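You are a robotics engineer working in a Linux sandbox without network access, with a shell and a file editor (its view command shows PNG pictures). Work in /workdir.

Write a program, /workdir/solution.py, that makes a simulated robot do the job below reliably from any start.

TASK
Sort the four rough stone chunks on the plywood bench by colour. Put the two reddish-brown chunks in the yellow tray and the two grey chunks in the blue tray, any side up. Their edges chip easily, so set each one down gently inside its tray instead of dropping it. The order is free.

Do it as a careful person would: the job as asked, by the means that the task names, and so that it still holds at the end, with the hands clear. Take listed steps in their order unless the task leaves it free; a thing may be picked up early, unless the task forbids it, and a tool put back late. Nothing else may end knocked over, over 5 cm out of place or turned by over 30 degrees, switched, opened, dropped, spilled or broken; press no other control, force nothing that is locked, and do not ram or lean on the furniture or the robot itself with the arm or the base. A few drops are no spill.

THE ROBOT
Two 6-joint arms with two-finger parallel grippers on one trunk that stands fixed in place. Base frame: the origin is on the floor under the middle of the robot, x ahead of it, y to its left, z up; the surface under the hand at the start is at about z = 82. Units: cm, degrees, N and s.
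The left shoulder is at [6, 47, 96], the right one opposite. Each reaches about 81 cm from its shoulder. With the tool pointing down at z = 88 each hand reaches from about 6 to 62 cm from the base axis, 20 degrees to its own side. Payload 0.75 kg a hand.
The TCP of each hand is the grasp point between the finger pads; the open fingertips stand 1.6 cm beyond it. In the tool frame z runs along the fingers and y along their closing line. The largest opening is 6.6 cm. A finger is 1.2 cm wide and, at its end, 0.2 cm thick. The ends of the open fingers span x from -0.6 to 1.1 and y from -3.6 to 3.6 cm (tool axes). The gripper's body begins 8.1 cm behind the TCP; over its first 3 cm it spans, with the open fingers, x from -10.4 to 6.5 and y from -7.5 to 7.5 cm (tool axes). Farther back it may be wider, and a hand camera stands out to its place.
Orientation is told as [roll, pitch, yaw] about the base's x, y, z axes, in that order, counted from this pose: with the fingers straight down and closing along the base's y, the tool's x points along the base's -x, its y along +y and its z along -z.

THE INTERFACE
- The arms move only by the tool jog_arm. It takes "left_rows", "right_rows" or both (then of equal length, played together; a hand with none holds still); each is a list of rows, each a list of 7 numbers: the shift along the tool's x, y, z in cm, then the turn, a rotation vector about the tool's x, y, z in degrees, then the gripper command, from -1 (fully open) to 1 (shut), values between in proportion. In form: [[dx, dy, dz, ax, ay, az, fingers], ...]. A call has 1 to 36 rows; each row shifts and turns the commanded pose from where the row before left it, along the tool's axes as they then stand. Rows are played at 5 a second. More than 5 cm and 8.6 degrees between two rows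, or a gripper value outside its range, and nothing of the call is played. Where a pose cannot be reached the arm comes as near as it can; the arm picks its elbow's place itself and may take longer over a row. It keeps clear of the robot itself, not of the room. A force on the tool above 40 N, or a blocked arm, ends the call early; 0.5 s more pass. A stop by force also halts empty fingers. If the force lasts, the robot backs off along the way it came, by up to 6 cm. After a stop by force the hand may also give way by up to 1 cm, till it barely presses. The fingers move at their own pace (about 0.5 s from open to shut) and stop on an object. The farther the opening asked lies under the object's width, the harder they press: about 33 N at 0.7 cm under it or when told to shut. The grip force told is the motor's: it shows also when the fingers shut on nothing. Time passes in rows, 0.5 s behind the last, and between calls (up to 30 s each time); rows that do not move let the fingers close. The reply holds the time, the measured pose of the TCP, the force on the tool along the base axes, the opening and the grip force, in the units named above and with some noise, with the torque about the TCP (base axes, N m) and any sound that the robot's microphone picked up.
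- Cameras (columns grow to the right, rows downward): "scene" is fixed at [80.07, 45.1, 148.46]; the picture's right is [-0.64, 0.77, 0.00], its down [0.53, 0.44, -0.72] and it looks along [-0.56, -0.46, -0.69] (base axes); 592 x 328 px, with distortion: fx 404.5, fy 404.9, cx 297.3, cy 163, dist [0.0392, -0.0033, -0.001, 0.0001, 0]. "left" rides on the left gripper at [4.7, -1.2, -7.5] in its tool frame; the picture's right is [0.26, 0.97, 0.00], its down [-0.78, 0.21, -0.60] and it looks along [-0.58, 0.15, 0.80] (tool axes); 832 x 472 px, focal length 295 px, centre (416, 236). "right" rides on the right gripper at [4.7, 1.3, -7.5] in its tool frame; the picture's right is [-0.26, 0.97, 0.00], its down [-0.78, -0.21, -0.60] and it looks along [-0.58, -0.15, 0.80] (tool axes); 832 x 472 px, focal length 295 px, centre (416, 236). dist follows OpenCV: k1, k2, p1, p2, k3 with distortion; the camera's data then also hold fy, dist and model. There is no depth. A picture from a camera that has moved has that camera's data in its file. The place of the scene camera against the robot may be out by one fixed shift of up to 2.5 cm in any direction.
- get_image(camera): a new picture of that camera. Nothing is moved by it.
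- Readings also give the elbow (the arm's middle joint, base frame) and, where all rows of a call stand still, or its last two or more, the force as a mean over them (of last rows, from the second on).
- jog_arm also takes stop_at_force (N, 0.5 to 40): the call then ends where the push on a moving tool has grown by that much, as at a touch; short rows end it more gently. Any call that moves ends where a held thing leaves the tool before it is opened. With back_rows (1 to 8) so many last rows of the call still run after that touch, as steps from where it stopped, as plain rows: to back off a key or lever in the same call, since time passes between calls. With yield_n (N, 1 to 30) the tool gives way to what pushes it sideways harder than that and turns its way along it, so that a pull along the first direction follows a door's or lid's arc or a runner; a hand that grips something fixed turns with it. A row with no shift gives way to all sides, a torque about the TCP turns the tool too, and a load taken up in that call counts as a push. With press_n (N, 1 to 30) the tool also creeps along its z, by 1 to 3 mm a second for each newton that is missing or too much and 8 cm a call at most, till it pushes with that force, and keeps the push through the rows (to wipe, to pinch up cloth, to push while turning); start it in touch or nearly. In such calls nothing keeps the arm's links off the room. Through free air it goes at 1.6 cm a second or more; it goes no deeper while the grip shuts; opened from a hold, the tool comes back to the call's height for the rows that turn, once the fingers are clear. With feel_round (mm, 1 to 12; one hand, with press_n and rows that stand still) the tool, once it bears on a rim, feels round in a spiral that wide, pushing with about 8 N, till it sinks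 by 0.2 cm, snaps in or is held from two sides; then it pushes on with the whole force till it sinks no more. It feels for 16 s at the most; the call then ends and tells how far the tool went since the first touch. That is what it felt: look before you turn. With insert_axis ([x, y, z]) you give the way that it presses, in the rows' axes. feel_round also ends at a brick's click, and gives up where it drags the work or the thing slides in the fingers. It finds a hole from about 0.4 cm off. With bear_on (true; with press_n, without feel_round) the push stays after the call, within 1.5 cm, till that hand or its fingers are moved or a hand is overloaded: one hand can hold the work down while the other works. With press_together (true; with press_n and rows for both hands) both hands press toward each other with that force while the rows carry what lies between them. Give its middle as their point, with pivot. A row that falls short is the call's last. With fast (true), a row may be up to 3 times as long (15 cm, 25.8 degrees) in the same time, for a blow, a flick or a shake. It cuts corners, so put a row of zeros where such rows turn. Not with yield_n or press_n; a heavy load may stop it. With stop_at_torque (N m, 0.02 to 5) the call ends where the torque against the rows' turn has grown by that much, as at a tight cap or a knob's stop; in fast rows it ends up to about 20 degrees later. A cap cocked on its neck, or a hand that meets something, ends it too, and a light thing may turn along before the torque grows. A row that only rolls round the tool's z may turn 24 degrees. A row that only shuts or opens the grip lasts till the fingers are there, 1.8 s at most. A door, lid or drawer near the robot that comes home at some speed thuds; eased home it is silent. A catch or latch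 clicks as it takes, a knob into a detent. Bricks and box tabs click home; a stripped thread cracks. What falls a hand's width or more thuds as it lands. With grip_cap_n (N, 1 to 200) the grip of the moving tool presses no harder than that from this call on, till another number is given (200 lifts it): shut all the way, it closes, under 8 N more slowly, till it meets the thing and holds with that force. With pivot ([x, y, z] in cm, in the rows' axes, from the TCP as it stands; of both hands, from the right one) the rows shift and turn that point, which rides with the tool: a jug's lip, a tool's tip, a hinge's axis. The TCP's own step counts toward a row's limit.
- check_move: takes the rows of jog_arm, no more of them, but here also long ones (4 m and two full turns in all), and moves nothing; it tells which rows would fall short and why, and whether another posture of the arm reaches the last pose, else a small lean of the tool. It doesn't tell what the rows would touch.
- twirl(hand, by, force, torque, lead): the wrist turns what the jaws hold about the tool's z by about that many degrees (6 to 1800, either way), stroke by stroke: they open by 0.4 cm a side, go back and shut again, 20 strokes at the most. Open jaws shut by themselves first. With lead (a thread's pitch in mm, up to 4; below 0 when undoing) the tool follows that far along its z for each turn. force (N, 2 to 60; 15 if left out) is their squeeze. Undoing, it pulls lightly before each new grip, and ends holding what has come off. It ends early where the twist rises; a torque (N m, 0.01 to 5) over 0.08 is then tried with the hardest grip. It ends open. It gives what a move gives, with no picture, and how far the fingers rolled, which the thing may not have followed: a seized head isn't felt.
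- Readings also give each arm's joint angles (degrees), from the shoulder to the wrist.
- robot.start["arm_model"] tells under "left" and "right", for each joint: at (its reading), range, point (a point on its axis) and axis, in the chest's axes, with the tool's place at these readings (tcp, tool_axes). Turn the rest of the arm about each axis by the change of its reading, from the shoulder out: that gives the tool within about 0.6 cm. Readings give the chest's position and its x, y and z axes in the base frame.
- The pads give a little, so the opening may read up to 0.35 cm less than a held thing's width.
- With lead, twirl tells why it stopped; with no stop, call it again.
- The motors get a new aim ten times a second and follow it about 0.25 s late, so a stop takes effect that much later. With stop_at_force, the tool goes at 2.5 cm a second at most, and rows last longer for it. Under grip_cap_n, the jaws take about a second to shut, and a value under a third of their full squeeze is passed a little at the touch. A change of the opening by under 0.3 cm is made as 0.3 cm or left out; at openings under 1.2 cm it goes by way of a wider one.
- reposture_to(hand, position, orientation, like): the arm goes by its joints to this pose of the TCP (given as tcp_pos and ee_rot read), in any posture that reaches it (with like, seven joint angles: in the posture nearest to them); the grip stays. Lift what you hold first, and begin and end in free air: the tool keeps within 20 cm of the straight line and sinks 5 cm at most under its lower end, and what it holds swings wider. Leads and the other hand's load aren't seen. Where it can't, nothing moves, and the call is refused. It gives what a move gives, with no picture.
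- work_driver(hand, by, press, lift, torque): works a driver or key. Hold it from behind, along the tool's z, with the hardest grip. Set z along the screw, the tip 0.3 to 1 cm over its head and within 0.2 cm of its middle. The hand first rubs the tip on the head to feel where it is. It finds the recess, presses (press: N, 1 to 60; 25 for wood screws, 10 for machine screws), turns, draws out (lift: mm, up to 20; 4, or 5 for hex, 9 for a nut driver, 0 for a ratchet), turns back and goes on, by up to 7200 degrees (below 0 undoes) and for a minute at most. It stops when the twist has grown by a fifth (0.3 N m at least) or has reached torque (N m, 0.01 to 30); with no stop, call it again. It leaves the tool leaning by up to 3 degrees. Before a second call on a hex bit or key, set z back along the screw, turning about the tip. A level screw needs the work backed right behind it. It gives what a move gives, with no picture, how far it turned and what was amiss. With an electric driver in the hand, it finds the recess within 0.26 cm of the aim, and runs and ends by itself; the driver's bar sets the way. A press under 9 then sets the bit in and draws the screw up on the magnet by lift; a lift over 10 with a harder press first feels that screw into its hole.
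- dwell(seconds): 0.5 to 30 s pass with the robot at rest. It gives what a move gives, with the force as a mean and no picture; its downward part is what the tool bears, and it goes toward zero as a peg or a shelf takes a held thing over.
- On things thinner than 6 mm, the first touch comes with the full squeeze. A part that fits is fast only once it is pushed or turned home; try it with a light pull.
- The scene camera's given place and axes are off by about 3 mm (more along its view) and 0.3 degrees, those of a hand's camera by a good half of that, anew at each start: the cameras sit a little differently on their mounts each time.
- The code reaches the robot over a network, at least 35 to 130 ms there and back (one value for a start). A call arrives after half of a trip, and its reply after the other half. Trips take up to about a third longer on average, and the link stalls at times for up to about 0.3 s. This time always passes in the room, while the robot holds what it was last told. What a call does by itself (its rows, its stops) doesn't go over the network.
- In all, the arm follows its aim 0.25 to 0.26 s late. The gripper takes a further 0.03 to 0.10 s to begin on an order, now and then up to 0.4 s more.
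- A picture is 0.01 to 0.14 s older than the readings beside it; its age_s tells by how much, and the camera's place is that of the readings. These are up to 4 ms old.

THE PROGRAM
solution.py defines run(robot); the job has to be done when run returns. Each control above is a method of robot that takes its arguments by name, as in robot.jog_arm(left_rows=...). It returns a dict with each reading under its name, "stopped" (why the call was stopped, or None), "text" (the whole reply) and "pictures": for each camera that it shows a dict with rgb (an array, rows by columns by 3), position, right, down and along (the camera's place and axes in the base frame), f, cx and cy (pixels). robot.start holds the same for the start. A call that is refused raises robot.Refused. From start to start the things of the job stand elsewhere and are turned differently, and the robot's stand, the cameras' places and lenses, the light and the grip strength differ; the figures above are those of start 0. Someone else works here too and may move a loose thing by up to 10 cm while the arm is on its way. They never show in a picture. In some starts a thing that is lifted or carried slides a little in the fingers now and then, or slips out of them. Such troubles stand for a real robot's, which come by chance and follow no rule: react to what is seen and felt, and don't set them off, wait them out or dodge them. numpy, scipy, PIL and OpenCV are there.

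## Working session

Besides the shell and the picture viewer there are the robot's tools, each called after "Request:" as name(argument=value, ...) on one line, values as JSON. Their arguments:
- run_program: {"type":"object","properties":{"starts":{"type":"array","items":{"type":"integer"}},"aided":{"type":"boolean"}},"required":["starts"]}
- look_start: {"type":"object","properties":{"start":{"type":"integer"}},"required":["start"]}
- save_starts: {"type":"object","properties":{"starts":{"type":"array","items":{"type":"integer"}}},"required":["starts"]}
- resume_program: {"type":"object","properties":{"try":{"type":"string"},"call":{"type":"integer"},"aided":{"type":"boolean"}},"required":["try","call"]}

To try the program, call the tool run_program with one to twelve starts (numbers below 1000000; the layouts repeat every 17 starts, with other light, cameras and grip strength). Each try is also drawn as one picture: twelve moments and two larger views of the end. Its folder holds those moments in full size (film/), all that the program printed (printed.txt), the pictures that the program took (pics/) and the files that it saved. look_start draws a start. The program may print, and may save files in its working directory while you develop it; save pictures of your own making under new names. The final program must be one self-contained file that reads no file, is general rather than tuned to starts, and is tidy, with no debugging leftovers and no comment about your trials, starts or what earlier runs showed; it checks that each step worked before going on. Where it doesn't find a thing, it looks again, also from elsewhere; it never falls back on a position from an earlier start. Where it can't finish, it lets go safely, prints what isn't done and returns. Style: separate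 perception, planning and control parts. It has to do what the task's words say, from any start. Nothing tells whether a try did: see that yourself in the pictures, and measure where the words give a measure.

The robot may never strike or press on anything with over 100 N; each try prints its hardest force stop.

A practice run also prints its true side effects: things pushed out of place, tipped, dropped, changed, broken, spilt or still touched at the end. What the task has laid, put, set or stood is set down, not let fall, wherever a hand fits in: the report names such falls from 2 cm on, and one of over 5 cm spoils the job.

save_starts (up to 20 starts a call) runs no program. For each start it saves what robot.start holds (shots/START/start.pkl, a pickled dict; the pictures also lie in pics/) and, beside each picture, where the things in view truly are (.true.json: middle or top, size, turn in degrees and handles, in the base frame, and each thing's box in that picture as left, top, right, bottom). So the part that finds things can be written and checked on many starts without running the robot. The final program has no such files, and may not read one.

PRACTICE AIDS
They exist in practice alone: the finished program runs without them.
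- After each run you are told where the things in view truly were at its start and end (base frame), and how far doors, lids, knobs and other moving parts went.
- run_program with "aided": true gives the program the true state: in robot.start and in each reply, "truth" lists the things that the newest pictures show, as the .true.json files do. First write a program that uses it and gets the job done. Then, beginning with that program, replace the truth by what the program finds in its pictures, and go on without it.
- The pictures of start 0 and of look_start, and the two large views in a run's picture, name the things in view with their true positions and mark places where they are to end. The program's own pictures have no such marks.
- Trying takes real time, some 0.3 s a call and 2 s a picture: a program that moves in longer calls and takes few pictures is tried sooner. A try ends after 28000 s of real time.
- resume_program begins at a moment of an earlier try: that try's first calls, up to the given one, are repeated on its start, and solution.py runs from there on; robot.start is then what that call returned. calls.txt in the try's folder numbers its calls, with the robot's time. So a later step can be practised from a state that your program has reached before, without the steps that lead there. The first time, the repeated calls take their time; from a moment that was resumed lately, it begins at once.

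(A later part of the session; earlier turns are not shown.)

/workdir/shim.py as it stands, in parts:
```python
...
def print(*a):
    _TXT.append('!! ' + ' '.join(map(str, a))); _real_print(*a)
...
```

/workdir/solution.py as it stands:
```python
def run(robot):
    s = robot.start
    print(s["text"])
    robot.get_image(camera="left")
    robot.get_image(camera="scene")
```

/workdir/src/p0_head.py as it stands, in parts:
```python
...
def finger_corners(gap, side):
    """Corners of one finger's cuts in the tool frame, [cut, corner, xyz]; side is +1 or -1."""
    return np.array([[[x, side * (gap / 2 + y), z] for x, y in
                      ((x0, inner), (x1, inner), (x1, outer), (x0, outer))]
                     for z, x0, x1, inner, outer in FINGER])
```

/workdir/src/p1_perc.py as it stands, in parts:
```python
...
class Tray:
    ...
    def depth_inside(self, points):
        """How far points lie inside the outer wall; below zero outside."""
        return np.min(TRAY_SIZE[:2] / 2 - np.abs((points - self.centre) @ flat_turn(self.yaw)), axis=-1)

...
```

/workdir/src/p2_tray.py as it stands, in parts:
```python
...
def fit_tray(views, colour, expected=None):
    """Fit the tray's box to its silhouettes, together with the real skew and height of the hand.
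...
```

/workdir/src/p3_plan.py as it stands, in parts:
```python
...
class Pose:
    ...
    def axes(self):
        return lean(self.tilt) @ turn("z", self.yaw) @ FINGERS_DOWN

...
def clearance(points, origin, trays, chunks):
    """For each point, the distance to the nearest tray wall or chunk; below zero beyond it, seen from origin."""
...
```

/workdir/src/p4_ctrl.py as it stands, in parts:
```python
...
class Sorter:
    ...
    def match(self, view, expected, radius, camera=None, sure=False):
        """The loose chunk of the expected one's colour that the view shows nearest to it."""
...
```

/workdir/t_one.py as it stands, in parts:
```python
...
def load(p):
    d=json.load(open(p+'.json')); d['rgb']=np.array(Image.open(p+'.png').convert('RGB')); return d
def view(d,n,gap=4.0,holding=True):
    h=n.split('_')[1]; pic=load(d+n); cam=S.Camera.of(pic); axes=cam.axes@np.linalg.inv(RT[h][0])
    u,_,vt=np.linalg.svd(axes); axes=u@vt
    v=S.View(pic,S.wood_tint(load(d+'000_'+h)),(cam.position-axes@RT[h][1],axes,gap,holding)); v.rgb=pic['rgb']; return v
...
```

Request:
resume_program(try="033_start20412", call=116)

```text
start 20412: the program ran to its end; ended at 129 s after 2 calls; force stops 0; side effects: count tray was pushed out of place; picture: runs/036_start20412/film.png
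truly, at the start (base frame, cm): rock sample middle [44.7, 3.2, 83.5], turned 165.0 degrees; parts tray middle [49.1, 16.6, 84.0], turned -11.0 degrees; rock sample middle [38.4, -9.1, 83.5], turned -84.0 degrees; parts tray middle [42.6, -20.4, 84.0], turned -171.0 degrees; rock sample middle [56.6, 6.1, 83.5], turned 1.0 degrees; rock sample middle [56.6, -2.7, 83.5], turned -118.0 degrees; blue servo horn middle [63.7, 24.7, 86.3], turned to -40.0 degrees (shut -80.0, open 80.0); circuit board middle [64.2, 8.2, 82.8], turned -92.0 degrees; servo middle [64.0, 26.2, 83.8], turned -86.0 degrees; circuit board middle [64.2, -1.8, 82.8], turned -90.0 degrees; red servo horn middle [64.3, 32.8, 86.3], turned to 50.0 degrees (shut -80.0, open 80.0); servo middle [64.0, 34.2, 83.8], turned -96.0 degrees; circuit board middle [64.2, -11.8, 82.8], turned -89.0 degrees; servo tester dial middle [75.0, 19.0, 88.2], turned to 0.0 degrees (shut 0.0, open 120.0)
truly, at the end (base frame, cm): rock sample middle [49.4, 18.1, 83.9], turned 158.0 degrees; parts tray middle [47.3, 21.7, 84.0], turned -41.0 degrees; rock sample middle [46.0, -19.5, 83.9], turned 179.0 degrees; parts tray middle [42.6, -20.4, 84.0], turned -171.0 degrees; rock sample middle [46.3, 26.8, 83.7], turned 143.0 degrees; rock sample middle [56.6, -2.7, 83.5], turned -118.0 degrees; servo middle [64.0, 26.2, 83.8], turned -86.0 degrees; circuit board middle [64.2, 8.2, 82.8], turned -92.0 degrees; servo middle [64.0, 34.2, 83.8], turned -96.0 degrees; circuit board middle [64.2, -1.8, 82.8], turned -90.0 degrees; circuit board middle [64.2, -11.8, 82.8], turned -89.0 degrees; board programmer safety lid middle [76.3, -0.2, 87.6], turned to -0.0 degrees (shut 0.0, open 100.0); battery cell middle [64.0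, -41.8, 85.2], turned -70.0 degrees; board programmer flash key middle [74.2, -12.5, 86.5], slid to -0.0 (shut 0.0, open 0.3); battery cell middle [64.0, -23.8, 85.2], turned -70.0 degrees; soldering station switch middle [58.8, -69.0, 86.0], turned to -0.0 degrees (shut 0.0, open 24.0)
truly, parts that move: blue servo horn turns from -80 (shut) to 80 (open) degrees: -40 at the start, -40 to -40 on the way, -40 at the end; red servo horn turns from -80 (shut) to 80 (open) degrees: 50 at the start, 50 to 50 on the way, 50 at the end; servo tester dial turns from 0 (shut) to 120 (open) degrees: 0 at the start, 0 to 0 on the way, 0 at the end; board programmer safety lid turns from 0 (shut) to 100 (open) degrees: -0 at the start, -0 to -0 on the way, -0 at the end; board programmer flash key slides from 0 (shut) to 3 (open) mm: -0 at the start, -0 to -0 on the way, -0 at the end; board programmer firmware dial turns from 0 (shut) to 120 (open) degrees: 0 at the start, 0 to 0 on the way, 0 at the end; cell tester contact arm turns from 0 (shut) to 110 (open) degrees: 110 at the start, 110 to 110 on the way, 110 at the end; soldering station switch turns from 0 (shut) to 24 (open) degrees: -0 at the start, -0 to -0 on the way, -0 at the end
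time_s: 128.8
left_tcp_pos: [43.18, 16.27, 94.91]
left_ee_rot: [-0.2, -20.7, -16.5]
left_ft_force: [3.5, -4.1, 2.3]
left_torque: [0.32, 0.24, 0.07]
left_finger_gap: 0.0
left_gripper_force: 22.7
left_joint angles: [43.3, 14.9, 0.0, 94.3, -11.3, 52.6, 32.1]
left_elbow: [15.79, 37.8, 123.51]
right_tcp_pos: [29.86, -42.32, 105.79]
right_ee_rot: [0.8, 0.3, 0.0]
right_ft_force: [1.4, -0.7, 2.0]
right_torque: [-0.08, 0.38, 0.02]
right_finger_gap: 6.6
right_gripper_force: 0.1
right_joint angles: [10.4, -21.9, 0.0, 112.5, 0.9, 89.6, 10.4]
right_elbow: [0.39, -48.0, 126.1]
left joints allow a turn about the tool's z of: [200.0, -140.0]
chest position: [-0.01, 0.01, 96.0]
chest axes: [[1.0, 0.0, 0.0], [0.0, 1.0, 0.0], [0.0, 0.0, 1.0]]
stopped in row 6 (left hand): the held thing left the tool; the commanded pose is now the measured one
```

```bash
cd /workdir && ls runs/*/trace.txt | wc -l && python3 - <<'EOF'
import glob,re
import numpy as np
rows=[]
for f in sorted(glob.glob('runs/*/trace.txt')):
    for l in open(f):
        m=re.match(r'\s+(\d+) t([\d.]+) (\w) n(\d+) \[(.*?)\] \[(.*?)\] lag \[(.*?)\] F \[(.*?)\] gap ([\d.]+) ([\d.]+)(.*)',l)
        if not m: continue
        lag=np.array(m[7].split(),float); pos=np.array(m[5].split(','),float)
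        if lag[2]<-1.6 and not m[11].strip(): rows.append((f,l.strip()))
print(len(rows))
for f,l in rows[:60]: print(f[5:22],l[:170])
EOF
```

```text
34
214
009_start1/trace. 28 t35.5 r n7 [37.17, 1.98, 91.02] [2.0, -2.0, 9.7] lag [-0.11 -0.27 -2.48] F [-1.1, -0.6, -10.4] gap 4.42 21.2
009_start1/trace. 50 t56.4 r n7 [49.14, -23.61, 91.69] [0.1, 1.6, -26.1] lag [-0.36  0.1  -1.81] F [-0.7, 0.8, -8.2] gap 5.51 0.2
009_start1/trace. 60 t69.2 l n4 [32.13, 10.67, 91.89] [-1.5, 1.1, -113.5] lag [-0.1   0.31 -1.61] F [0.8, 0.3, -9.3] gap 6.6 0.1
009_start1/trace. 79 t86.8 l n7 [46.28, 11.16, 91.47] [-0.6, 3.3, -12.5] lag [-0.14 -0.1  -2.03] F [1.1, -1.3, -8.6] gap 3.77 21.4
009_start1/trace. 111 t119.3 r n2 [45.39, -0.49, 87.12] [0.0, -11.1, 31.7] lag [-0.35 -0.09 -2.08] F [24.3, 29.0, -1.0] gap 6.6 0.0
009_start1/trace. 144 t152.9 l n6 [36.5, 4.31, 90.92] [-2.5, 2.5, -66.8] lag [-0.38  0.23 -2.58] F [-1.8, 2.1, -10.5] gap 4.15 20.6
009_start1/trace. 185 t193.7 r n6 [45.63, -0.41, 90.91] [1.0, -11.6, 31.2] lag [-0.1  -0.05 -2.59] F [0.0, 0.0, -9.8] gap 4.18 20.5
010_start0/trace. 25 t31.6 l n6 [48.63, 28.56, 91.55] [0.9, 2.3, -28.7] lag [-0.32  0.06 -1.95] F [-0.2, 1.7, -10.5] gap 4.96 32.0
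010_start0/trace. 110 t118.0 r n7 [35.51, 6.99, 91.06] [-4.6, -12.1, 97.0] lag [ 0.07 -0.3  -2.44] F [-1.1, -3.0, -9.4] gap 4.61 32.5
010_start0/trace. 136 t143.5 r n7 [45.29, -4.37, 91.38] [-2.0, -8.8, 87.2] lag [-0.19 -0.16 -2.12] F [-0.1, 0.4, -8.5] gap 5.34 0.1
010_start0/trace. 159 t170.8 l n7 [47.34, 6.01, 90.83] [3.1, -0.3, -104.2] lag [-0.13  0.14 -2.67] F [-2.1, 3.2, -10.1] gap 4.26 32.8
010_start0/trace. 160 t172.3 l n4 [39.07, 8.03, 91.83] [-1.4, 1.8, -109.7] lag [ 0.14  0.22 -1.67] F [17.0, -20.3, 0.5] gap 4.26 34.0
010_start0/trace. 179 t189.7 l n7 [38.81, 8.07, 91.53] [-1.8, 1.6, -109.7] lag [-0.12  0.26 -1.97] F [-1.9, 1.6, -8.4] gap 5.34 0.1
010_start0/trace. 187 t202.4 r n4 [38.91, 5.74, 91.22] [-0.1, -14.5, 70.0] lag [ 0.05 -0.17 -2.28] F [-0.3, -2.6, -9.6] gap 6.59 0.1
010_start0/trace. 194 t208.8 r n4 [38.96, 5.84, 91.65] [-0.1, -15.0, 70.0] lag [ 0.1  -0.08 -1.85] F [-3.7, -6.8, -7.8] gap 6.59 0.1
010_start0/trace. 212 t224.7 r n6 [38.36, 8.03, 90.79] [-5.3, -18.3, 64.9] lag [-0.13 -0.1  -2.71] F [7.2, 12.7, -7.0] gap 4.19 32.7
010_start0/trace. 237 t248.7 r n6 [45.08, -10.02, 91.83] [-1.5, -12.7, 84.3] lag [-0.09 -0.1  -1.67] F [-1.2, -0.9, -8.9] gap 5.28 0.1
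010_start2/trace. 27 t31.5 r n7 [33.78, -3.27, 91.44] [2.6, 1.5, 46.8] lag [-0.17 -0.18 -2.06] F [-0.5, -0.6, -11.2] gap 4.78 33.2
010_start2/trace. 71 t73.9 l n7 [38.62, 11.48, 91.47] [-4.5, -2.5, -115.1] lag [-0.04  0.18 -2.03] F [1.3, -0.2, -9.1] gap 4.12 32.7
010_start2/trace. 125 t122.7 l n7 [45.17, 20.14, 91.65] [-5.1, 1.0, -59.8] lag [-0.2   0.05 -1.85] F [0.6, -0.3, -9.9] gap 4.09 30.3
010_start2/trace. 160 t157.4 r n2 [39.82, 3.68, 87.5] [-0.1, -22.8, 0.8] lag [-0.26 -0.   -1.7 ] F [13.7, 28.0, -0.6] gap 6.6 0.1
010_start2/trace. 170 t166.3 r n6 [42.2, 3.64, 90.86] [0.9, -23.0, 0.7] lag [-0.25 -0.06 -2.64] F [9.6, 17.1, -5.8] gap 4.3 31.3
010_start5/trace. 78 t76.6 r n7 [48.13, -18.4, 91.48] [-3.3, -0.3, -14.3] lag [-0.13 -0.21 -2.02] F [0.4, 0.6, -10.4] gap 5.24 33.1
010_start5/trace. 130 t129.2 r n7 [43.68, -6.72, 91.12] [-3.3, 0.1, 4.4] lag [-0.07 -0.2  -2.38] F [0.1, -0.9, -8.8] gap 4.71 33.0
010_start5/trace. 131 t130.6 r n4 [37.86, -2.62, 91.29] [-2.2, 1.3, 12.4] lag [ 0.16 -0.16 -2.21] F [18.2, 25.0, -0.1] gap 4.71 33.1
010_start5/trace. 132 t131.6 r n2 [37.79, -2.77, 89.16] [-2.0, 1.1, 12.6] lag [ 0.09 -0.31 -1.84] F [12.8, 18.0, -0.3] gap 4.71 32.9
010_start5/trace. 133 t132.5 r n2 [37.77, -2.76, 89.18] [-2.0, 1.1, 12.6] lag [ 0.07 -0.3  -1.82] F [9.7, 13.2, -1.8] gap 4.71 32.7
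010_start5/trace. 151 t147.5 r n7 [37.7, -2.66, 91.28] [-2.1, 1.3, 12.7] lag [ 0.   -0.2  -2.22] F [-0.2, -0.5, -7.6] gap 5.79 0.2
010_start5/trace. 171 t170.5 l n7 [37.55, -2.4, 91.07] [3.5, -2.5, -92.7] lag [-0.06  0.18 -2.43] F [-1.0, 1.2, -9.2] gap 4.12 33.3
010_start5/trace. 217 t216.7 r n6 [52.09, -6.88, 90.63] [0.7, -13.2, 4.4] lag [-0.19 -0.06 -2.87] F [0.3, 1.0, -9.2] gap 3.9 33.2
010_start5/trace. 218 t218.7 r n7 [37.73, -1.1, 91.42] [-1.8, -7.8, 19.7] lag [ 0.06 -0.16 -2.08] F [14.8, 23.0, -0.8] gap 3.9 33.2
010_start5/trace. 237 t234.6 r n6 [37.61, -1.24, 91.09] [-2.0, -7.6, 19.9] lag [-0.06 -0.3  -2.41] F [-0.1, -0.1, -7.2] gap 5.0 0.1
010_start5/trace. 256 t257.1 l n7 [37.64, -0.93, 91.54] [1.1, 3.0, -145.5] lag [-0.17  0.11 -1.96] F [-2.0, 3.4, -9.1] gap 3.91 33.0
010_start6/trace. 67 t84.5 r n6 [41.02, 1.5, 90.42] [1.6, -9.0, 84.7] lag [ 0.04 -0.36 -3.08] F [22.9, 28.6, 0.1] gap 4.32 27.0
010_start6/trace. 90 t106.4 r n6 [46.39, -12.9, 91.12] [3.5, -3.1, 32.4] lag [-0.19 -0.19 -2.38] F [1.6, 0.8, -7.7] gap 5.41 0.1
010_start6/trace. 111 t129.1 l n7 [51.6, 15.91, 91.23] [1.3, 1.5, 1.5] lag [-0.18  0.06 -2.27] F [4.9, -2.8, -7.8] gap 2.72 27.1
010_start6/trace. 164 t190.3 l n7 [42.41, 12.54, 91.63] [0.5, 1.7, -72.9] lag [-0.2   0.15 -1.87] F [1.2, -0.8, -10.7] gap 4.16 26.4
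010_start6/trace. 208 t236.6 l n6 [55.55, 6.38, 90.8] [0.4, -22.6, -9.7] lag [-0.27  0.08 -2.7 ] F [-0.6, -0.1, -10.1] gap 4.35 27.3
010_start6/trace. 209 t238.8 l n8 [37.59, 2.11, 91.73] [1.2, -19.6, -25.4] lag [-0.02  0.16 -1.77] F [12.9, -21.1, -1.9] gap 4.35 27.0
010_start6/trace. 236 t269.2 r n4 [36.73, 1.77, 90.97] [-1.5, 0.3, 135.7] lag [-0.1  -0.1  -2.53] F [-2.8, -3.6, -7.6] gap 6.59 0.0
010_start6/trace. 237 t272.2 r n12 [34.85, -1.75, 95.72] [-0.7, 2.4, 57.8] lag [ 0.2   0.17 -2.28] F [15.4, 25.9, 1.8] gap 6.59 0.0
010_start6/trace. 252 t286.0 r n6 [37.8, 1.37, 90.43] [2.0, 2.2, -26.0] lag [-0.06 -0.3  -3.07] F [2.0, 2.5, -8.2] gap 6.59 0.0
010_start6/trace. 253 t289.2 r n13 [35.19, -1.84, 95.78] [-0.5, 2.3, 56.6] lag [ 0.18  0.04 -2.22] F [16.1, 25.5, 2.0] gap 6.59 0.0
010_start6/trace. 259 t295.7 r n4 [36.85, 1.58, 91.41] [-1.4, 0.3, 135.6] lag [ 0.01 -0.25 -2.09] F [-3.9, -4.9, -6.4] gap 6.59 0.0
010_start6/trace. 260 t298.7 r n12 [34.8, -1.93, 95.7] [-0.7, 2.2, 57.9] lag [ 0.13  0.03 -2.3 ] F [10.6, 16.7, -0.3] gap 6.59 0.1
010_start6/trace. 275 t312.3 r n6 [37.35, 1.45, 90.67] [-0.9, -2.2, 135.9] lag [-0.07 -0.22 -2.83] F [-0.1, 0.4, -7.2] gap 6.59 0.0
011_start10/trace 27 t34.5 r n7 [37.32, -4.96, 91.59] [0.4, 1.1, 89.2] lag [-0.06 -0.2  -1.91] F [-1.5, -2.5, -9.3] gap 4.43 27.9
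011_start10/trace 50 t56.7 r n6 [54.4, -18.06, 91.49] [-0.6, 1.0, 2.9] lag [-0.29 -0.06 -2.01] F [-4.1, -2.1, -8.6] gap 5.45 0.0
011_start10/trace 60 t70.0 l n2 [44.34, 8.53, 87.41] [-1.1, -2.3, -93.8] lag [-0.07  0.11 -1.79] F [18.3, -18.2, -1.1] gap 6.59 0.0
011_start10/trace 72 t81.2 l n7 [44.26, 8.66, 91.07] [-1.7, -2.0, -93.8] lag [-0.15  0.24 -2.43] F [3.6, -2.0, -8.2] gap 4.21 28.6
011_start10/trace 109 t125.0 l n2 [53.66, 13.76, 87.1] [-2.7, -3.9, -41.7] lag [-0.11  0.08 -2.1 ] F [27.2, -18.7, -0.8] gap 6.59 0.0
011_start10/trace 121 t136.1 l n7 [53.93, 13.61, 91.1] [-3.0, -4.6, -41.9] lag [-0.07  0.13 -2.4 ] F [-0.6, 1.2, -9.1] gap 3.89 28.1
011_start10/trace 151 t168.5 l n6 [40.28, 2.39, 100.0] [0.2, -7.9, -52.5] lag [ 0.21 -0.06 -2.  ] F [-1.0, 2.3, -7.0] gap 6.59 0.2
011_start10/trace 169 t184.7 l n6 [56.25, 7.85, 90.49] [-2.7, -21.1, -2.6] lag [-0.26  0.19 -3.01] F [1.2, -0.9, -8.5] gap 4.19 28.3
011_start10/trace 170 t186.7 l n7 [42.05, -0.8, 91.09] [2.1, -22.3, -17.9] lag [-0.05  0.23 -2.41] F [14.5, -24.5, -1.1] gap 4.19 28.1
011_start10/trace 188 t202.8 l n6 [42.09, -0.79, 91.09] [2.1, -22.6, -17.7] lag [-0.01  0.24 -2.41] F [1.5, 0.0, -8.6] gap 5.29 0.0
011_start10/trace 207 t226.6 r n7 [42.44, -0.2, 91.27] [3.6, -8.9, -14.0] lag [-0.18 -0.16 -2.23] F [5.3, 6.5, -7.2] gap 4.1 28.4
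011_start12/trace 27 t35.7 r n7 [38.54, -10.18, 91.68] [0.7, 5.1, 101.7] lag [-0.12 -0.24 -1.82] F [-0.3, -0.2, -9.2] gap 4.3 27.8
011_start12/trace 72 t80.2 l n7 [44.77, 3.96, 90.83] [-0.6, -1.8, -35.9] lag [-0.15  0.12 -2.67] F [3.9, -5.6, -8.8] gap 4.3 29.9
011_start12/trace 98 t104.2 l n7 [52.26, 16.63, 91.29] [0.5, 4.3, -11.3] lag [-0.33  0.06 -2.21] F [1.2, -1.2, -8.3] gap 5.39 0.1
```

```bash
cd /workdir && for f in $(grep -l slipped runs/*/trace.txt); do echo "== $f"; grep -B3 "slipped" $f | cut -c1-220 | grep -v "^--"; done | head -120
```

```text
== runs/009_start1/trace.txt
  121 t127.1 r n2 [46.65, 0.42, 83.98] [0.9, -13.6, 31.3] lag [-0.12  0.19  0.47] F [7.5, 10.7, 6.4] gap 4.11 20.5 
>> put_in_tray [., <grey [46.85  0.46] w1 t0 s0.18 a17>, <grasp yaw 31 p 12.0 r 0 w 4.09 o 6.39>, 1.98]
  122 t129.3 r n6 [46.4, 0.1, 91.12] [1.2, -14.9, 31.1] lag [-0.37 -0.13 -2.38] F [-17.8, -20.8, -4.8] gap 0.0 15.9 stopped in row 6 (right hand): the held thing left the tool; the commanded pose is now the measured one
!! the chunk slipped out of the fingers
== runs/010_start6/trace.txt
  25 t31.4 l n2 [50.86, 12.99, 84.05] [-0.2, -1.1, -13.3] lag [ 0.22 -0.17  0.73] F [-9.9, 7.3, 3.9] gap 4.26 27.3 
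>> put_in_tray [., <red [50.47 13.2 ] w1 t0 s0.18 a16>, <grasp yaw -13 p 0.0 r 0 w 4.19 o 6.49>, 2.05]
  26 t33.7 l n7 [50.53, 13.25, 91.21] [1.0, 1.6, -13.2] lag [-0.11  0.09 -2.29] F [5.5, -4.1, 1.8] gap 0.0 21.1 stopped in row 7 (left hand): the held thing left the tool; the commanded pose is now the measured one
!! the chunk slipped out of the fingers
  46 t55.5 l n2 [43.08, 11.67, 83.94] [1.6, 0.4, -109.2] lag [ 0.26 -0.16  0.85] F [0.0, 0.6, 6.0] gap 4.19 27.1 
>> put_in_tray [., <red [43.02 12.22] w1 t0 s0.18 a16>, <grasp yaw -109 p 0.0 r 0 w 4.15 o 6.45>, 1.94]
  47 t57.9 l n7 [42.73, 12.04, 90.83] [-0.8, 1.6, -109.1] lag [-0.09  0.21 -2.67] F [7.9, -7.4, 3.5] gap 0.0 20.1 stopped in row 6 (left hand): the held thing left the tool; the commanded pose is now the measured one
!! the chunk slipped out of the fingers
== runs/011_start3/trace.txt
  156 t158.5 l n2 [33.54, -0.19, 83.75] [0.4, 0.0, -131.3] lag [ 0.17 -0.11  0.44] F [-6.0, 11.4, 2.5] gap 4.27 33.1 
>> put_in_tray [., <red [33.54  0.37] w1 t0 s0.18 a16>, <grasp yaw -131 p 0.0 r 0 w 4.22 o 6.52>, 1.75]
  157 t160.8 l n7 [33.4, 0.16, 91.27] [-2.3, 1.0, -131.2] lag [ 0.03  0.24 -2.23] F [5.5, -8.7, 3.3] gap 0.0 23.4 stopped in row 7 (left hand): the held thing left the tool; the commanded pose is now the measured one
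!! the chunk slipped out of the fingers
== runs/014_start38/trace.txt
!! INJECT tray belief off by [-7.98  0.97]
>> put_in_tray [., <grey [45.84 -9.94] w1 t0 s0.18 a17>, <grasp yaw 25 p 0.0 r 0 w 4.04 o 6.34>, 1.91]
  28 t36.0 r n7 [45.15, -9.51, 91.41] [-3.5, 0.1, 25.0] lag [-0.11 -0.17 -2.09] F [4.8, 5.7, 1.6] gap 0.0 18.2 stopped in row 7 (right hand): the held thing left the tool; the commanded pose is now the measured one
!! the chunk slipped out of the fingers
!! INJECT tray belief off by [-1.64 -7.8 ]
>> put_in_tray [., <red [47.   22.87] w1 t1 s0.18 a16>, <grasp yaw -42 p 0.0 r 0 w 3.96 o 6.26>, 1.81]
  225 t226.0 l n6 [47.06, 22.42, 91.61] [-0.2, 0.7, -42.4] lag [-0.27  0.17 -1.89] F [8.5, -5.4, 2.8] gap 0.0 14.4 stopped in row 6 (left hand): the held thing left the tool; the commanded pose is now the measured one
!! the chunk slipped out of the fingers
  248 t247.2 l n2 [44.34, 24.45, 84.11] [-2.8, -1.7, 12.3] lag [ 0.25 -0.19  0.74] F [1.7, -1.7, 7.8] gap 3.86 22.8 
>> put_in_tray [., <red [44.32 25.05] w1 t1 s0.17 a16>, <grasp yaw 12 p 0.0 r 0 w 3.84 o 6.14>, 1.71]
  249 t249.5 l n7 [43.9, 24.79, 92.37] [-1.1, -0.1, 12.0] lag [-0.19  0.15 -1.13] F [-3.1, 1.9, -3.2] gap 0.0 18.2 stopped in row 7 (left hand): the held thing left the tool; the commanded pose is now the measured one
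!! the chunk slipped out of the fingers
  317 t319.2 r n2 [43.88, 5.88, 84.16] [-2.7, -25.5, 24.3] lag [-0.   -0.2  -0.41] F [-7.2, -13.6, 2.0] gap 4.2 22.7 
>> put_in_tray [., <grey [44.79  5.55] w1 t0 s0.17 a16>, <grasp yaw 24 p 24.0 r 0 w 4.13 o 6.43>, 2.16]
  318 t321.7 r n6 [43.9, 5.81, 90.67] [-2.0, -27.0, 24.3] lag [ 0.02 -0.27 -2.83] F [-14.2, -23.7, -4.9] gap 0.0 18.4 stopped in row 6 (right hand): the held thing left the tool; the commanded pose is now the measured on
!! the chunk slipped out of the fingers
== runs/014_start51/trace.txt
!! INJECT tray belief off by [5.88 5.38]
>> put_in_tray [., <red [33.57 17.02] w1 t0 s0.18 a17>, <grasp yaw -89 p 0.0 r 0 w 3.87 o 6.17>, 1.98]
  74 t81.8 l n7 [33.6, 16.81, 90.4] [-0.3, 2.0, -89.3] lag [-0.04  0.39 -3.1 ] F [-2.3, 3.0, 0.1] gap 0.0 17.2 stopped in row 5 (left hand): the held thing left the tool; the commanded pose is now the measured one
!! the chunk slipped out of the fingers
  140 t149.4 r n2 [35.92, 7.16, 83.57] [-2.6, -9.2, 96.7] lag [ 0.28 -0.29 -0.41] F [-0.9, -2.0, 5.4] gap 4.43 23.6 
>> put_in_tray [., <grey [36.67  6.85] w1 t0 s0.18 a16>, <grasp yaw 96 p 12.0 r 0 w 4.05 o 6.35>, 1.57]
  141 t151.5 r n6 [35.75, 7.16, 90.37] [-5.0, -12.2, 97.0] lag [ 0.11 -0.29 -3.13] F [9.4, 17.4, 4.4] gap 0.0 18.3 stopped in row 6 (right hand): the held thing left the tool; the commanded pose is now the measured one
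!! the chunk slipped out of the fingers
== runs/020_start1207/trace.txt
>> put_in_tray [., <red [48.83 28.97] w1 t0 s0.18 a16>, <grasp yaw -29 p 0.0 r 0 w 4.93 o 6.60>, 1.90]
  26 t32.7 l n7 [48.69, 28.56, 91.74] [1.5, 2.4, -28.7] lag [-0.22  0.18 -1.76] F [-1.8, 0.3, -10.0] gap 4.91 25.7 
  27 t35.0 l n9 [39.9, 31.86, 94.92] [-0.3, 1.3, -68.8] lag [ 4.12 -1.32 -1.58] F [-0.3, 0.1, 0.6] gap 0.0 18.8 stopped in row 6 (left hand): the held thing left the tool; the commanded pose is now the measured one
!! the chunk slipped out of the fingers
== runs/031_start10213/trace.txt
  24 pic right
  25 t31.6 r n2 [34.84, 2.14, 84.01] [1.5, -3.1, 65.9] lag [-0.04  0.23  0.58] F [-14.1, -21.2, -0.1] gap 4.56 33.1 
  26 t33.6 r n4 [34.67, 1.8, 87.2] [1.9, -0.7, 66.1] lag [-0.21 -0.11 -1.9 ] F [7.1, 10.9, 2.1] gap 0.0 25.7 stopped in row 4 (right hand): the held thing left the tool; the commanded pose is now the measured one
!! the chunk slipped out of the fingers
  138 t142.2 l n2 [36.9, 13.34, 83.69] [-1.7, 2.8, -1.0] lag [ 0.34 -0.07  0.29] F [1.8, -2.9, 8.1] gap 4.1 32.8 
  139 t143.6 l n4 [36.22, 13.85, 87.16] [0.0, 4.9, -0.4] lag [-0.34  0.44 -1.94] F [-1.7, 2.0, -11.0] gap 4.1 33.2 
  140 t145.3 l n4 [39.48, 13.48, 92.65] [-1.2, 3.8, -0.5] lag [-0.17  0.07 -0.85] F [8.2, -8.0, 3.5] gap 0.0 26.0 stopped in row 4 (left hand): the held thing left the tool; the commanded pose is now the measured one
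!! the chunk slipped out of the fingers
== runs/031_start10224/trace.txt
  164 t162.2 l n2 [34.54, 12.21, 83.95] [-2.1, 1.4, -33.6] lag [ 0.49 -0.31  0.75] F [-1.1, 1.9, 6.0] gap 5.27 33.0 
  165 t163.6 l n4 [33.95, 12.86, 87.48] [-1.3, 4.6, -33.7] lag [-0.1   0.34 -1.62] F [-0.5, 1.7, -11.5] gap 5.27 32.7 
  166 t165.2 l n5 [38.79, 12.47, 93.37] [-2.1, 2.1, -33.6] lag [-0.26 -0.05 -0.13] F [10.7, -9.9, 3.6] gap 0.0 25.0 stopped in row 5 (left hand): the held thing left the tool; the commanded pose is now the measured one
!! the chunk slipped out of the fingers
```

```bash
cd /workdir && cp final_v4.py solution.py && cat t_one.py && cat runs/033_start20412/pics/159_left.json | head -40 && ls shots/12 shots/12/pics && python3 -c "
import json;d=json.load(open('shots/12/pics/000_scene.true.json'));print(json.dumps(d)[:900])"; nproc
```

```text
import sys,json,numpy as np,cv2,final_v2 as S
from PIL import Image
np.set_printoptions(precision=2,suppress=True,linewidth=200)
RT={'right':(np.array([[-0.26,0.97,0],[-0.78,-0.21,-0.6],[-0.58,-0.15,0.8]]).T,[4.7,1.3,-7.5]),'left':(np.array([[0.26,0.97,0],[-0.78,0.21,-0.6],[-0.58,0.15,0.8]]).T,[4.7,-1.2,-7.5])}
def load(p):
    d=json.load(open(p+'.json')); d['rgb']=np.array(Image.open(p+'.png').convert('RGB')); return d
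def view(d,n,gap=4.0,holding=True):
    h=n.split('_')[1]; pic=load(d+n); cam=S.Camera.of(pic); axes=cam.axes@np.linalg.inv(RT[h][0])
    u,_,vt=np.linalg.svd(axes); axes=u@vt
    v=S.View(pic,S.wood_tint(load(d+'000_'+h)),(cam.position-axes@RT[h][1],axes,gap,holding)); v.rgb=pic['rgb']; return v
if __name__=='__main__':
    d='runs/027_start10200/pics/'
    V=[view(d,n) for n in ('135_right','137_right','139_right')]
    exp=S.Tray('blue',np.array([45.8,-8.1]),88.)
    for k in (1,2,3):
        f=S.fit_tray(V[:k],'blue',exp); print(k,f and (f.tray,f.skew,f.doubt))
    ims=[]
    for v in V:
        im=v.rgb.copy(); im2=im.copy(); im2[v.trays['blue']]=(0,255,255); im2[v.hidden]//=2
        b=S.tray_border(v,'blue',exp.centre)
        if b:
            for p in b[0]: cv2.circle(im,tuple(map(int,p)),2,(255,0,0),-1)
        print(b and (len(b[0]),b[1]))
        ims.append(np.hstack([im,im2]))
    Image.fromarray(np.vstack(ims)).resize((1040,885)).save('v_one.png')
{"position": [43.06, 27.6, 92.11], "right": [0.3057, 0.9522, -0.0025], "down": [0.7937, -0.2533, 0.553], "along": [0.5259, -0.171, -0.8331], "f": 294.9, "cx": 416.0, "cy": 236.0, "age_s": 0.098}shots/12:
pics
start.pkl

shots/12/pics:
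000_left.json
000_left.png
000_left.true.json
000_right.json
000_right.png
000_right.true.json
000_scene.json
000_scene.png
000_scene.true.json
{"time_s": 0.0, "things": [{"name": "rock sample", "centre": [44.7, 3.2, 83.5], "size": [5.6, 4.3, 3.1], "yaw": 165.0, "tilt": 0, "foot_top_z": [82.0, 85.1], "box": [276, 215, 296, 231]}, {"name": "parts tray", "centre": [49.1, 16.6, 84.0], "size": [15.0, 11.0, 4.0], "yaw": -11.0, "tilt": 0, "foot_top_z": [82.0, 86.0], "box": [276, 227, 355, 299]}, {"name": "rock sample", "centre": [38.4, -9.1, 83.5], "size": [5.3, 4.6, 3.0], "yaw": -84.0, "tilt": 0, "foot_top_z": [82.0, 85.0], "box": [259, 182, 279, 197]}, {"name": "parts tray", "centre": [42.6, -20.4, 84.0], "size": [15.0, 11.0, 4.0], "yaw": -171.0, "tilt": 0, "foot_top_z": [82.0, 86.0], "box": [199, 151, 262, 204]}, {"name": "rock sample", "centre": [56.6, 6.1, 83.5], "size": [5.4, 4.2, 3.0], "yaw": 1.0, "tilt": 0, "foot_top_z": [82.0, 85.0], "box": [250, 248, 273, 267]}, {"name": "rock sample", "centre": [56.6, -2.7, 83.5], "size": [
2
```

```bash
cd /workdir && cat > t_wall.py <<'EOF'
import sys,glob,json,os,re,pickle,numpy as np,t_one,final_v4 as S
from multiprocessing import Pool
t_one.S=S
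def trays_of(layout):
    th=[t for c in ('scene','left','right') for t in json.load(open(f'shots/{layout}/pics/000_{c}.true.json'))['things'] if t['name']=='parts tray']
    out=[]
    for t in th:
        if all(np.linalg.norm(np.array(t['centre'][:2])-o[0])>1 for o in out): out.append((np.array(t['centre'][:2]),t['yaw']))
    return out
def job(d):
    rng=np.random.default_rng(1); res=[]
    layout=int(d.split('start')[1].strip('/'))%17
    T=trays_of(layout)
    for p in sorted(glob.glob(d+'pics/*.json')):
        n=os.path.basename(p)[:-5]
        if 'true' in n or 'scene' in n or n.startswith('000'): continue
        pic=json.load(open(p))
        if pic['position'][2]>93.5: continue
        h=n.split('_')[1]; cam=np.array([pic[k] for k in('right','down','along')]).T; axes=cam@np.linalg.inv(t_one.RT[h][0]); tcp=pic['position']-axes@t_one.RT[h][1]
        if tcp[2]>85: continue
        for c,yaw in T:
            true=S.Tray('x',c,yaw); dep=true.depth_inside(tcp[:2])
            if not -6<dep<0: continue
            v=t_one.view(d+'pics/',n,6.4,False)
            tips=tcp+np.vstack([S.finger_corners(6.4,s)[0] for s in(1,-1)])@axes.T
            r0=S.clearance(tips,tcp[:2],[true],[]).min(); got=[]
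            for col in('yellow','blue'):
                f=S.fit_tray([v],col,S.Tray(col,c+rng.normal(0,.7,2),yaw+rng.normal(0,3)))
                if f and np.linalg.norm(f.tray.centre-c)<12: got.append((col,round(float(S.clearance(tips,tcp[:2],[f.tray],[]).min()),2),round(float(f.doubt),1),round(float(np.linalg.norm(f.tray.centre-c)),1)))
            res.append((d,n,round(float(dep),1),round(float(r0),2),got))
    return res
if __name__=='__main__':
    ds=[d for d in sorted(glob.glob('runs/*/')) if 16<=int(d[5:8])<=33 and os.path.exists(d+'pics/000_left.png') and int(d[5:8]) not in (20,21,22,23,24,25,26,30)]
    with Pool(2) as P: R=[r for rs in P.map(job,ds) for r in rs]
    pickle.dump(R,open('wall.pkl','wb'))
    print(len(R),'fits',sum(bool(r[4]) for r in R))
    for r in sorted(R,key=lambda r:min([g[1] for g in r[4]]+[r[3]]))[:45]: print(r)
EOF
time OMP_NUM_THREADS=1 python3 t_wall.py
```

```text
38 fits 8
('runs/033_start20412/', '159_left', -3.6, 0.27, [('yellow', -1.71, 0.3, 5.4)])
('runs/028_start10213/', '135_right', -4.8, 1.73, [])
('runs/019_start1207/', '233_right', -3.8, 2.35, [])
('runs/027_start10207/', '093_left', -5.7, 2.37, [])
('runs/033_start20412/', '133_left', -3.4, 3.1, [('yellow', 2.64, 0.8, 0.5)])
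('runs/018_start102/', '080_left', -4.1, 3.05, [])
('runs/033_start20414/', '033_right', -5.7, 3.08, [])
('runs/032_start20406/', '090_left', -5.8, 3.23, [('yellow', 3.31, 0.8, 1.0)])
('runs/032_start20407/', '141_left', -6.0, 3.24, [('yellow', 4.88, 1.0, 1.6)])
('runs/032_start20400/', '037_left', -4.5, 3.26, [])
('runs/027_start10200/', '080_left', -4.6, 3.28, [])
('runs/019_start114/', '134_left', -2.7, 3.35, [])
('runs/028_start10200/', '037_left', -4.6, 3.35, [])
('runs/027_start10204/', '137_left', -5.0, 3.36, [])
('runs/019_start4648/', '111_left', -5.9, 3.37, [('yellow', 4.31, 0.9, 1.0)])
('runs/019_start7990/', '081_left', -4.7, 3.39, [])
('runs/028_start10212/', '135_left', -2.7, 3.42, [])
('runs/033_start772943/', '093_left', -5.0, 3.43, [])
('runs/031_start10224/', '139_left', -5.9, 3.44, [('yellow', 4.05, 1.4, 1.2)])
('runs/018_start106/', '133_left', -5.1, 3.46, [])
('runs/018_start109/', '186_left', -5.7, 3.49, [])
('runs/019_start3531/', '136_left', -3.0, 3.49, [])
('runs/032_start20404/', '134_left', -5.2, 3.53, [])
('runs/033_start458116/', '037_left', -4.5, 3.53, [])
('runs/033_start886401/', '134_left', -5.1, 3.53, [])
('runs/019_start1207/', '084_left', -4.6, 3.55, [])
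('runs/029_start10223/', '089_left', -6.0, 3.73, [('yellow', 3.6, 0.9, 0.7)])
('runs/027_start10203/', '093_right', -5.2, 3.61, [])
('runs/029_start10217/', '080_left', -4.6, 3.61, [])
('runs/029_start10221/', '132_left', -5.4, 3.75, [])
('runs/033_start20412/', '030_right', -5.5, 3.98, [])
('runs/018_start104/', '039_right', -5.6, 4.15, [])
('runs/028_start10212/', '031_right', -5.5, 4.28, [])
('runs/029_start10228/', '096_right', -5.6, 4.34, [])
('runs/019_start114/', '030_right', -5.6, 4.41, [])
('runs/019_start3531/', '032_right', -5.7, 4.58, [])
('runs/028_start10214/', '034_right', -5.8, 5.0, [('blue', 4.99, 6.0, 1.2)])
('runs/028_start10209/', '095_right', -5.9, 6.81, [])
real	0m4.907s
user	0m5.868s
sys	0m0.472s
```

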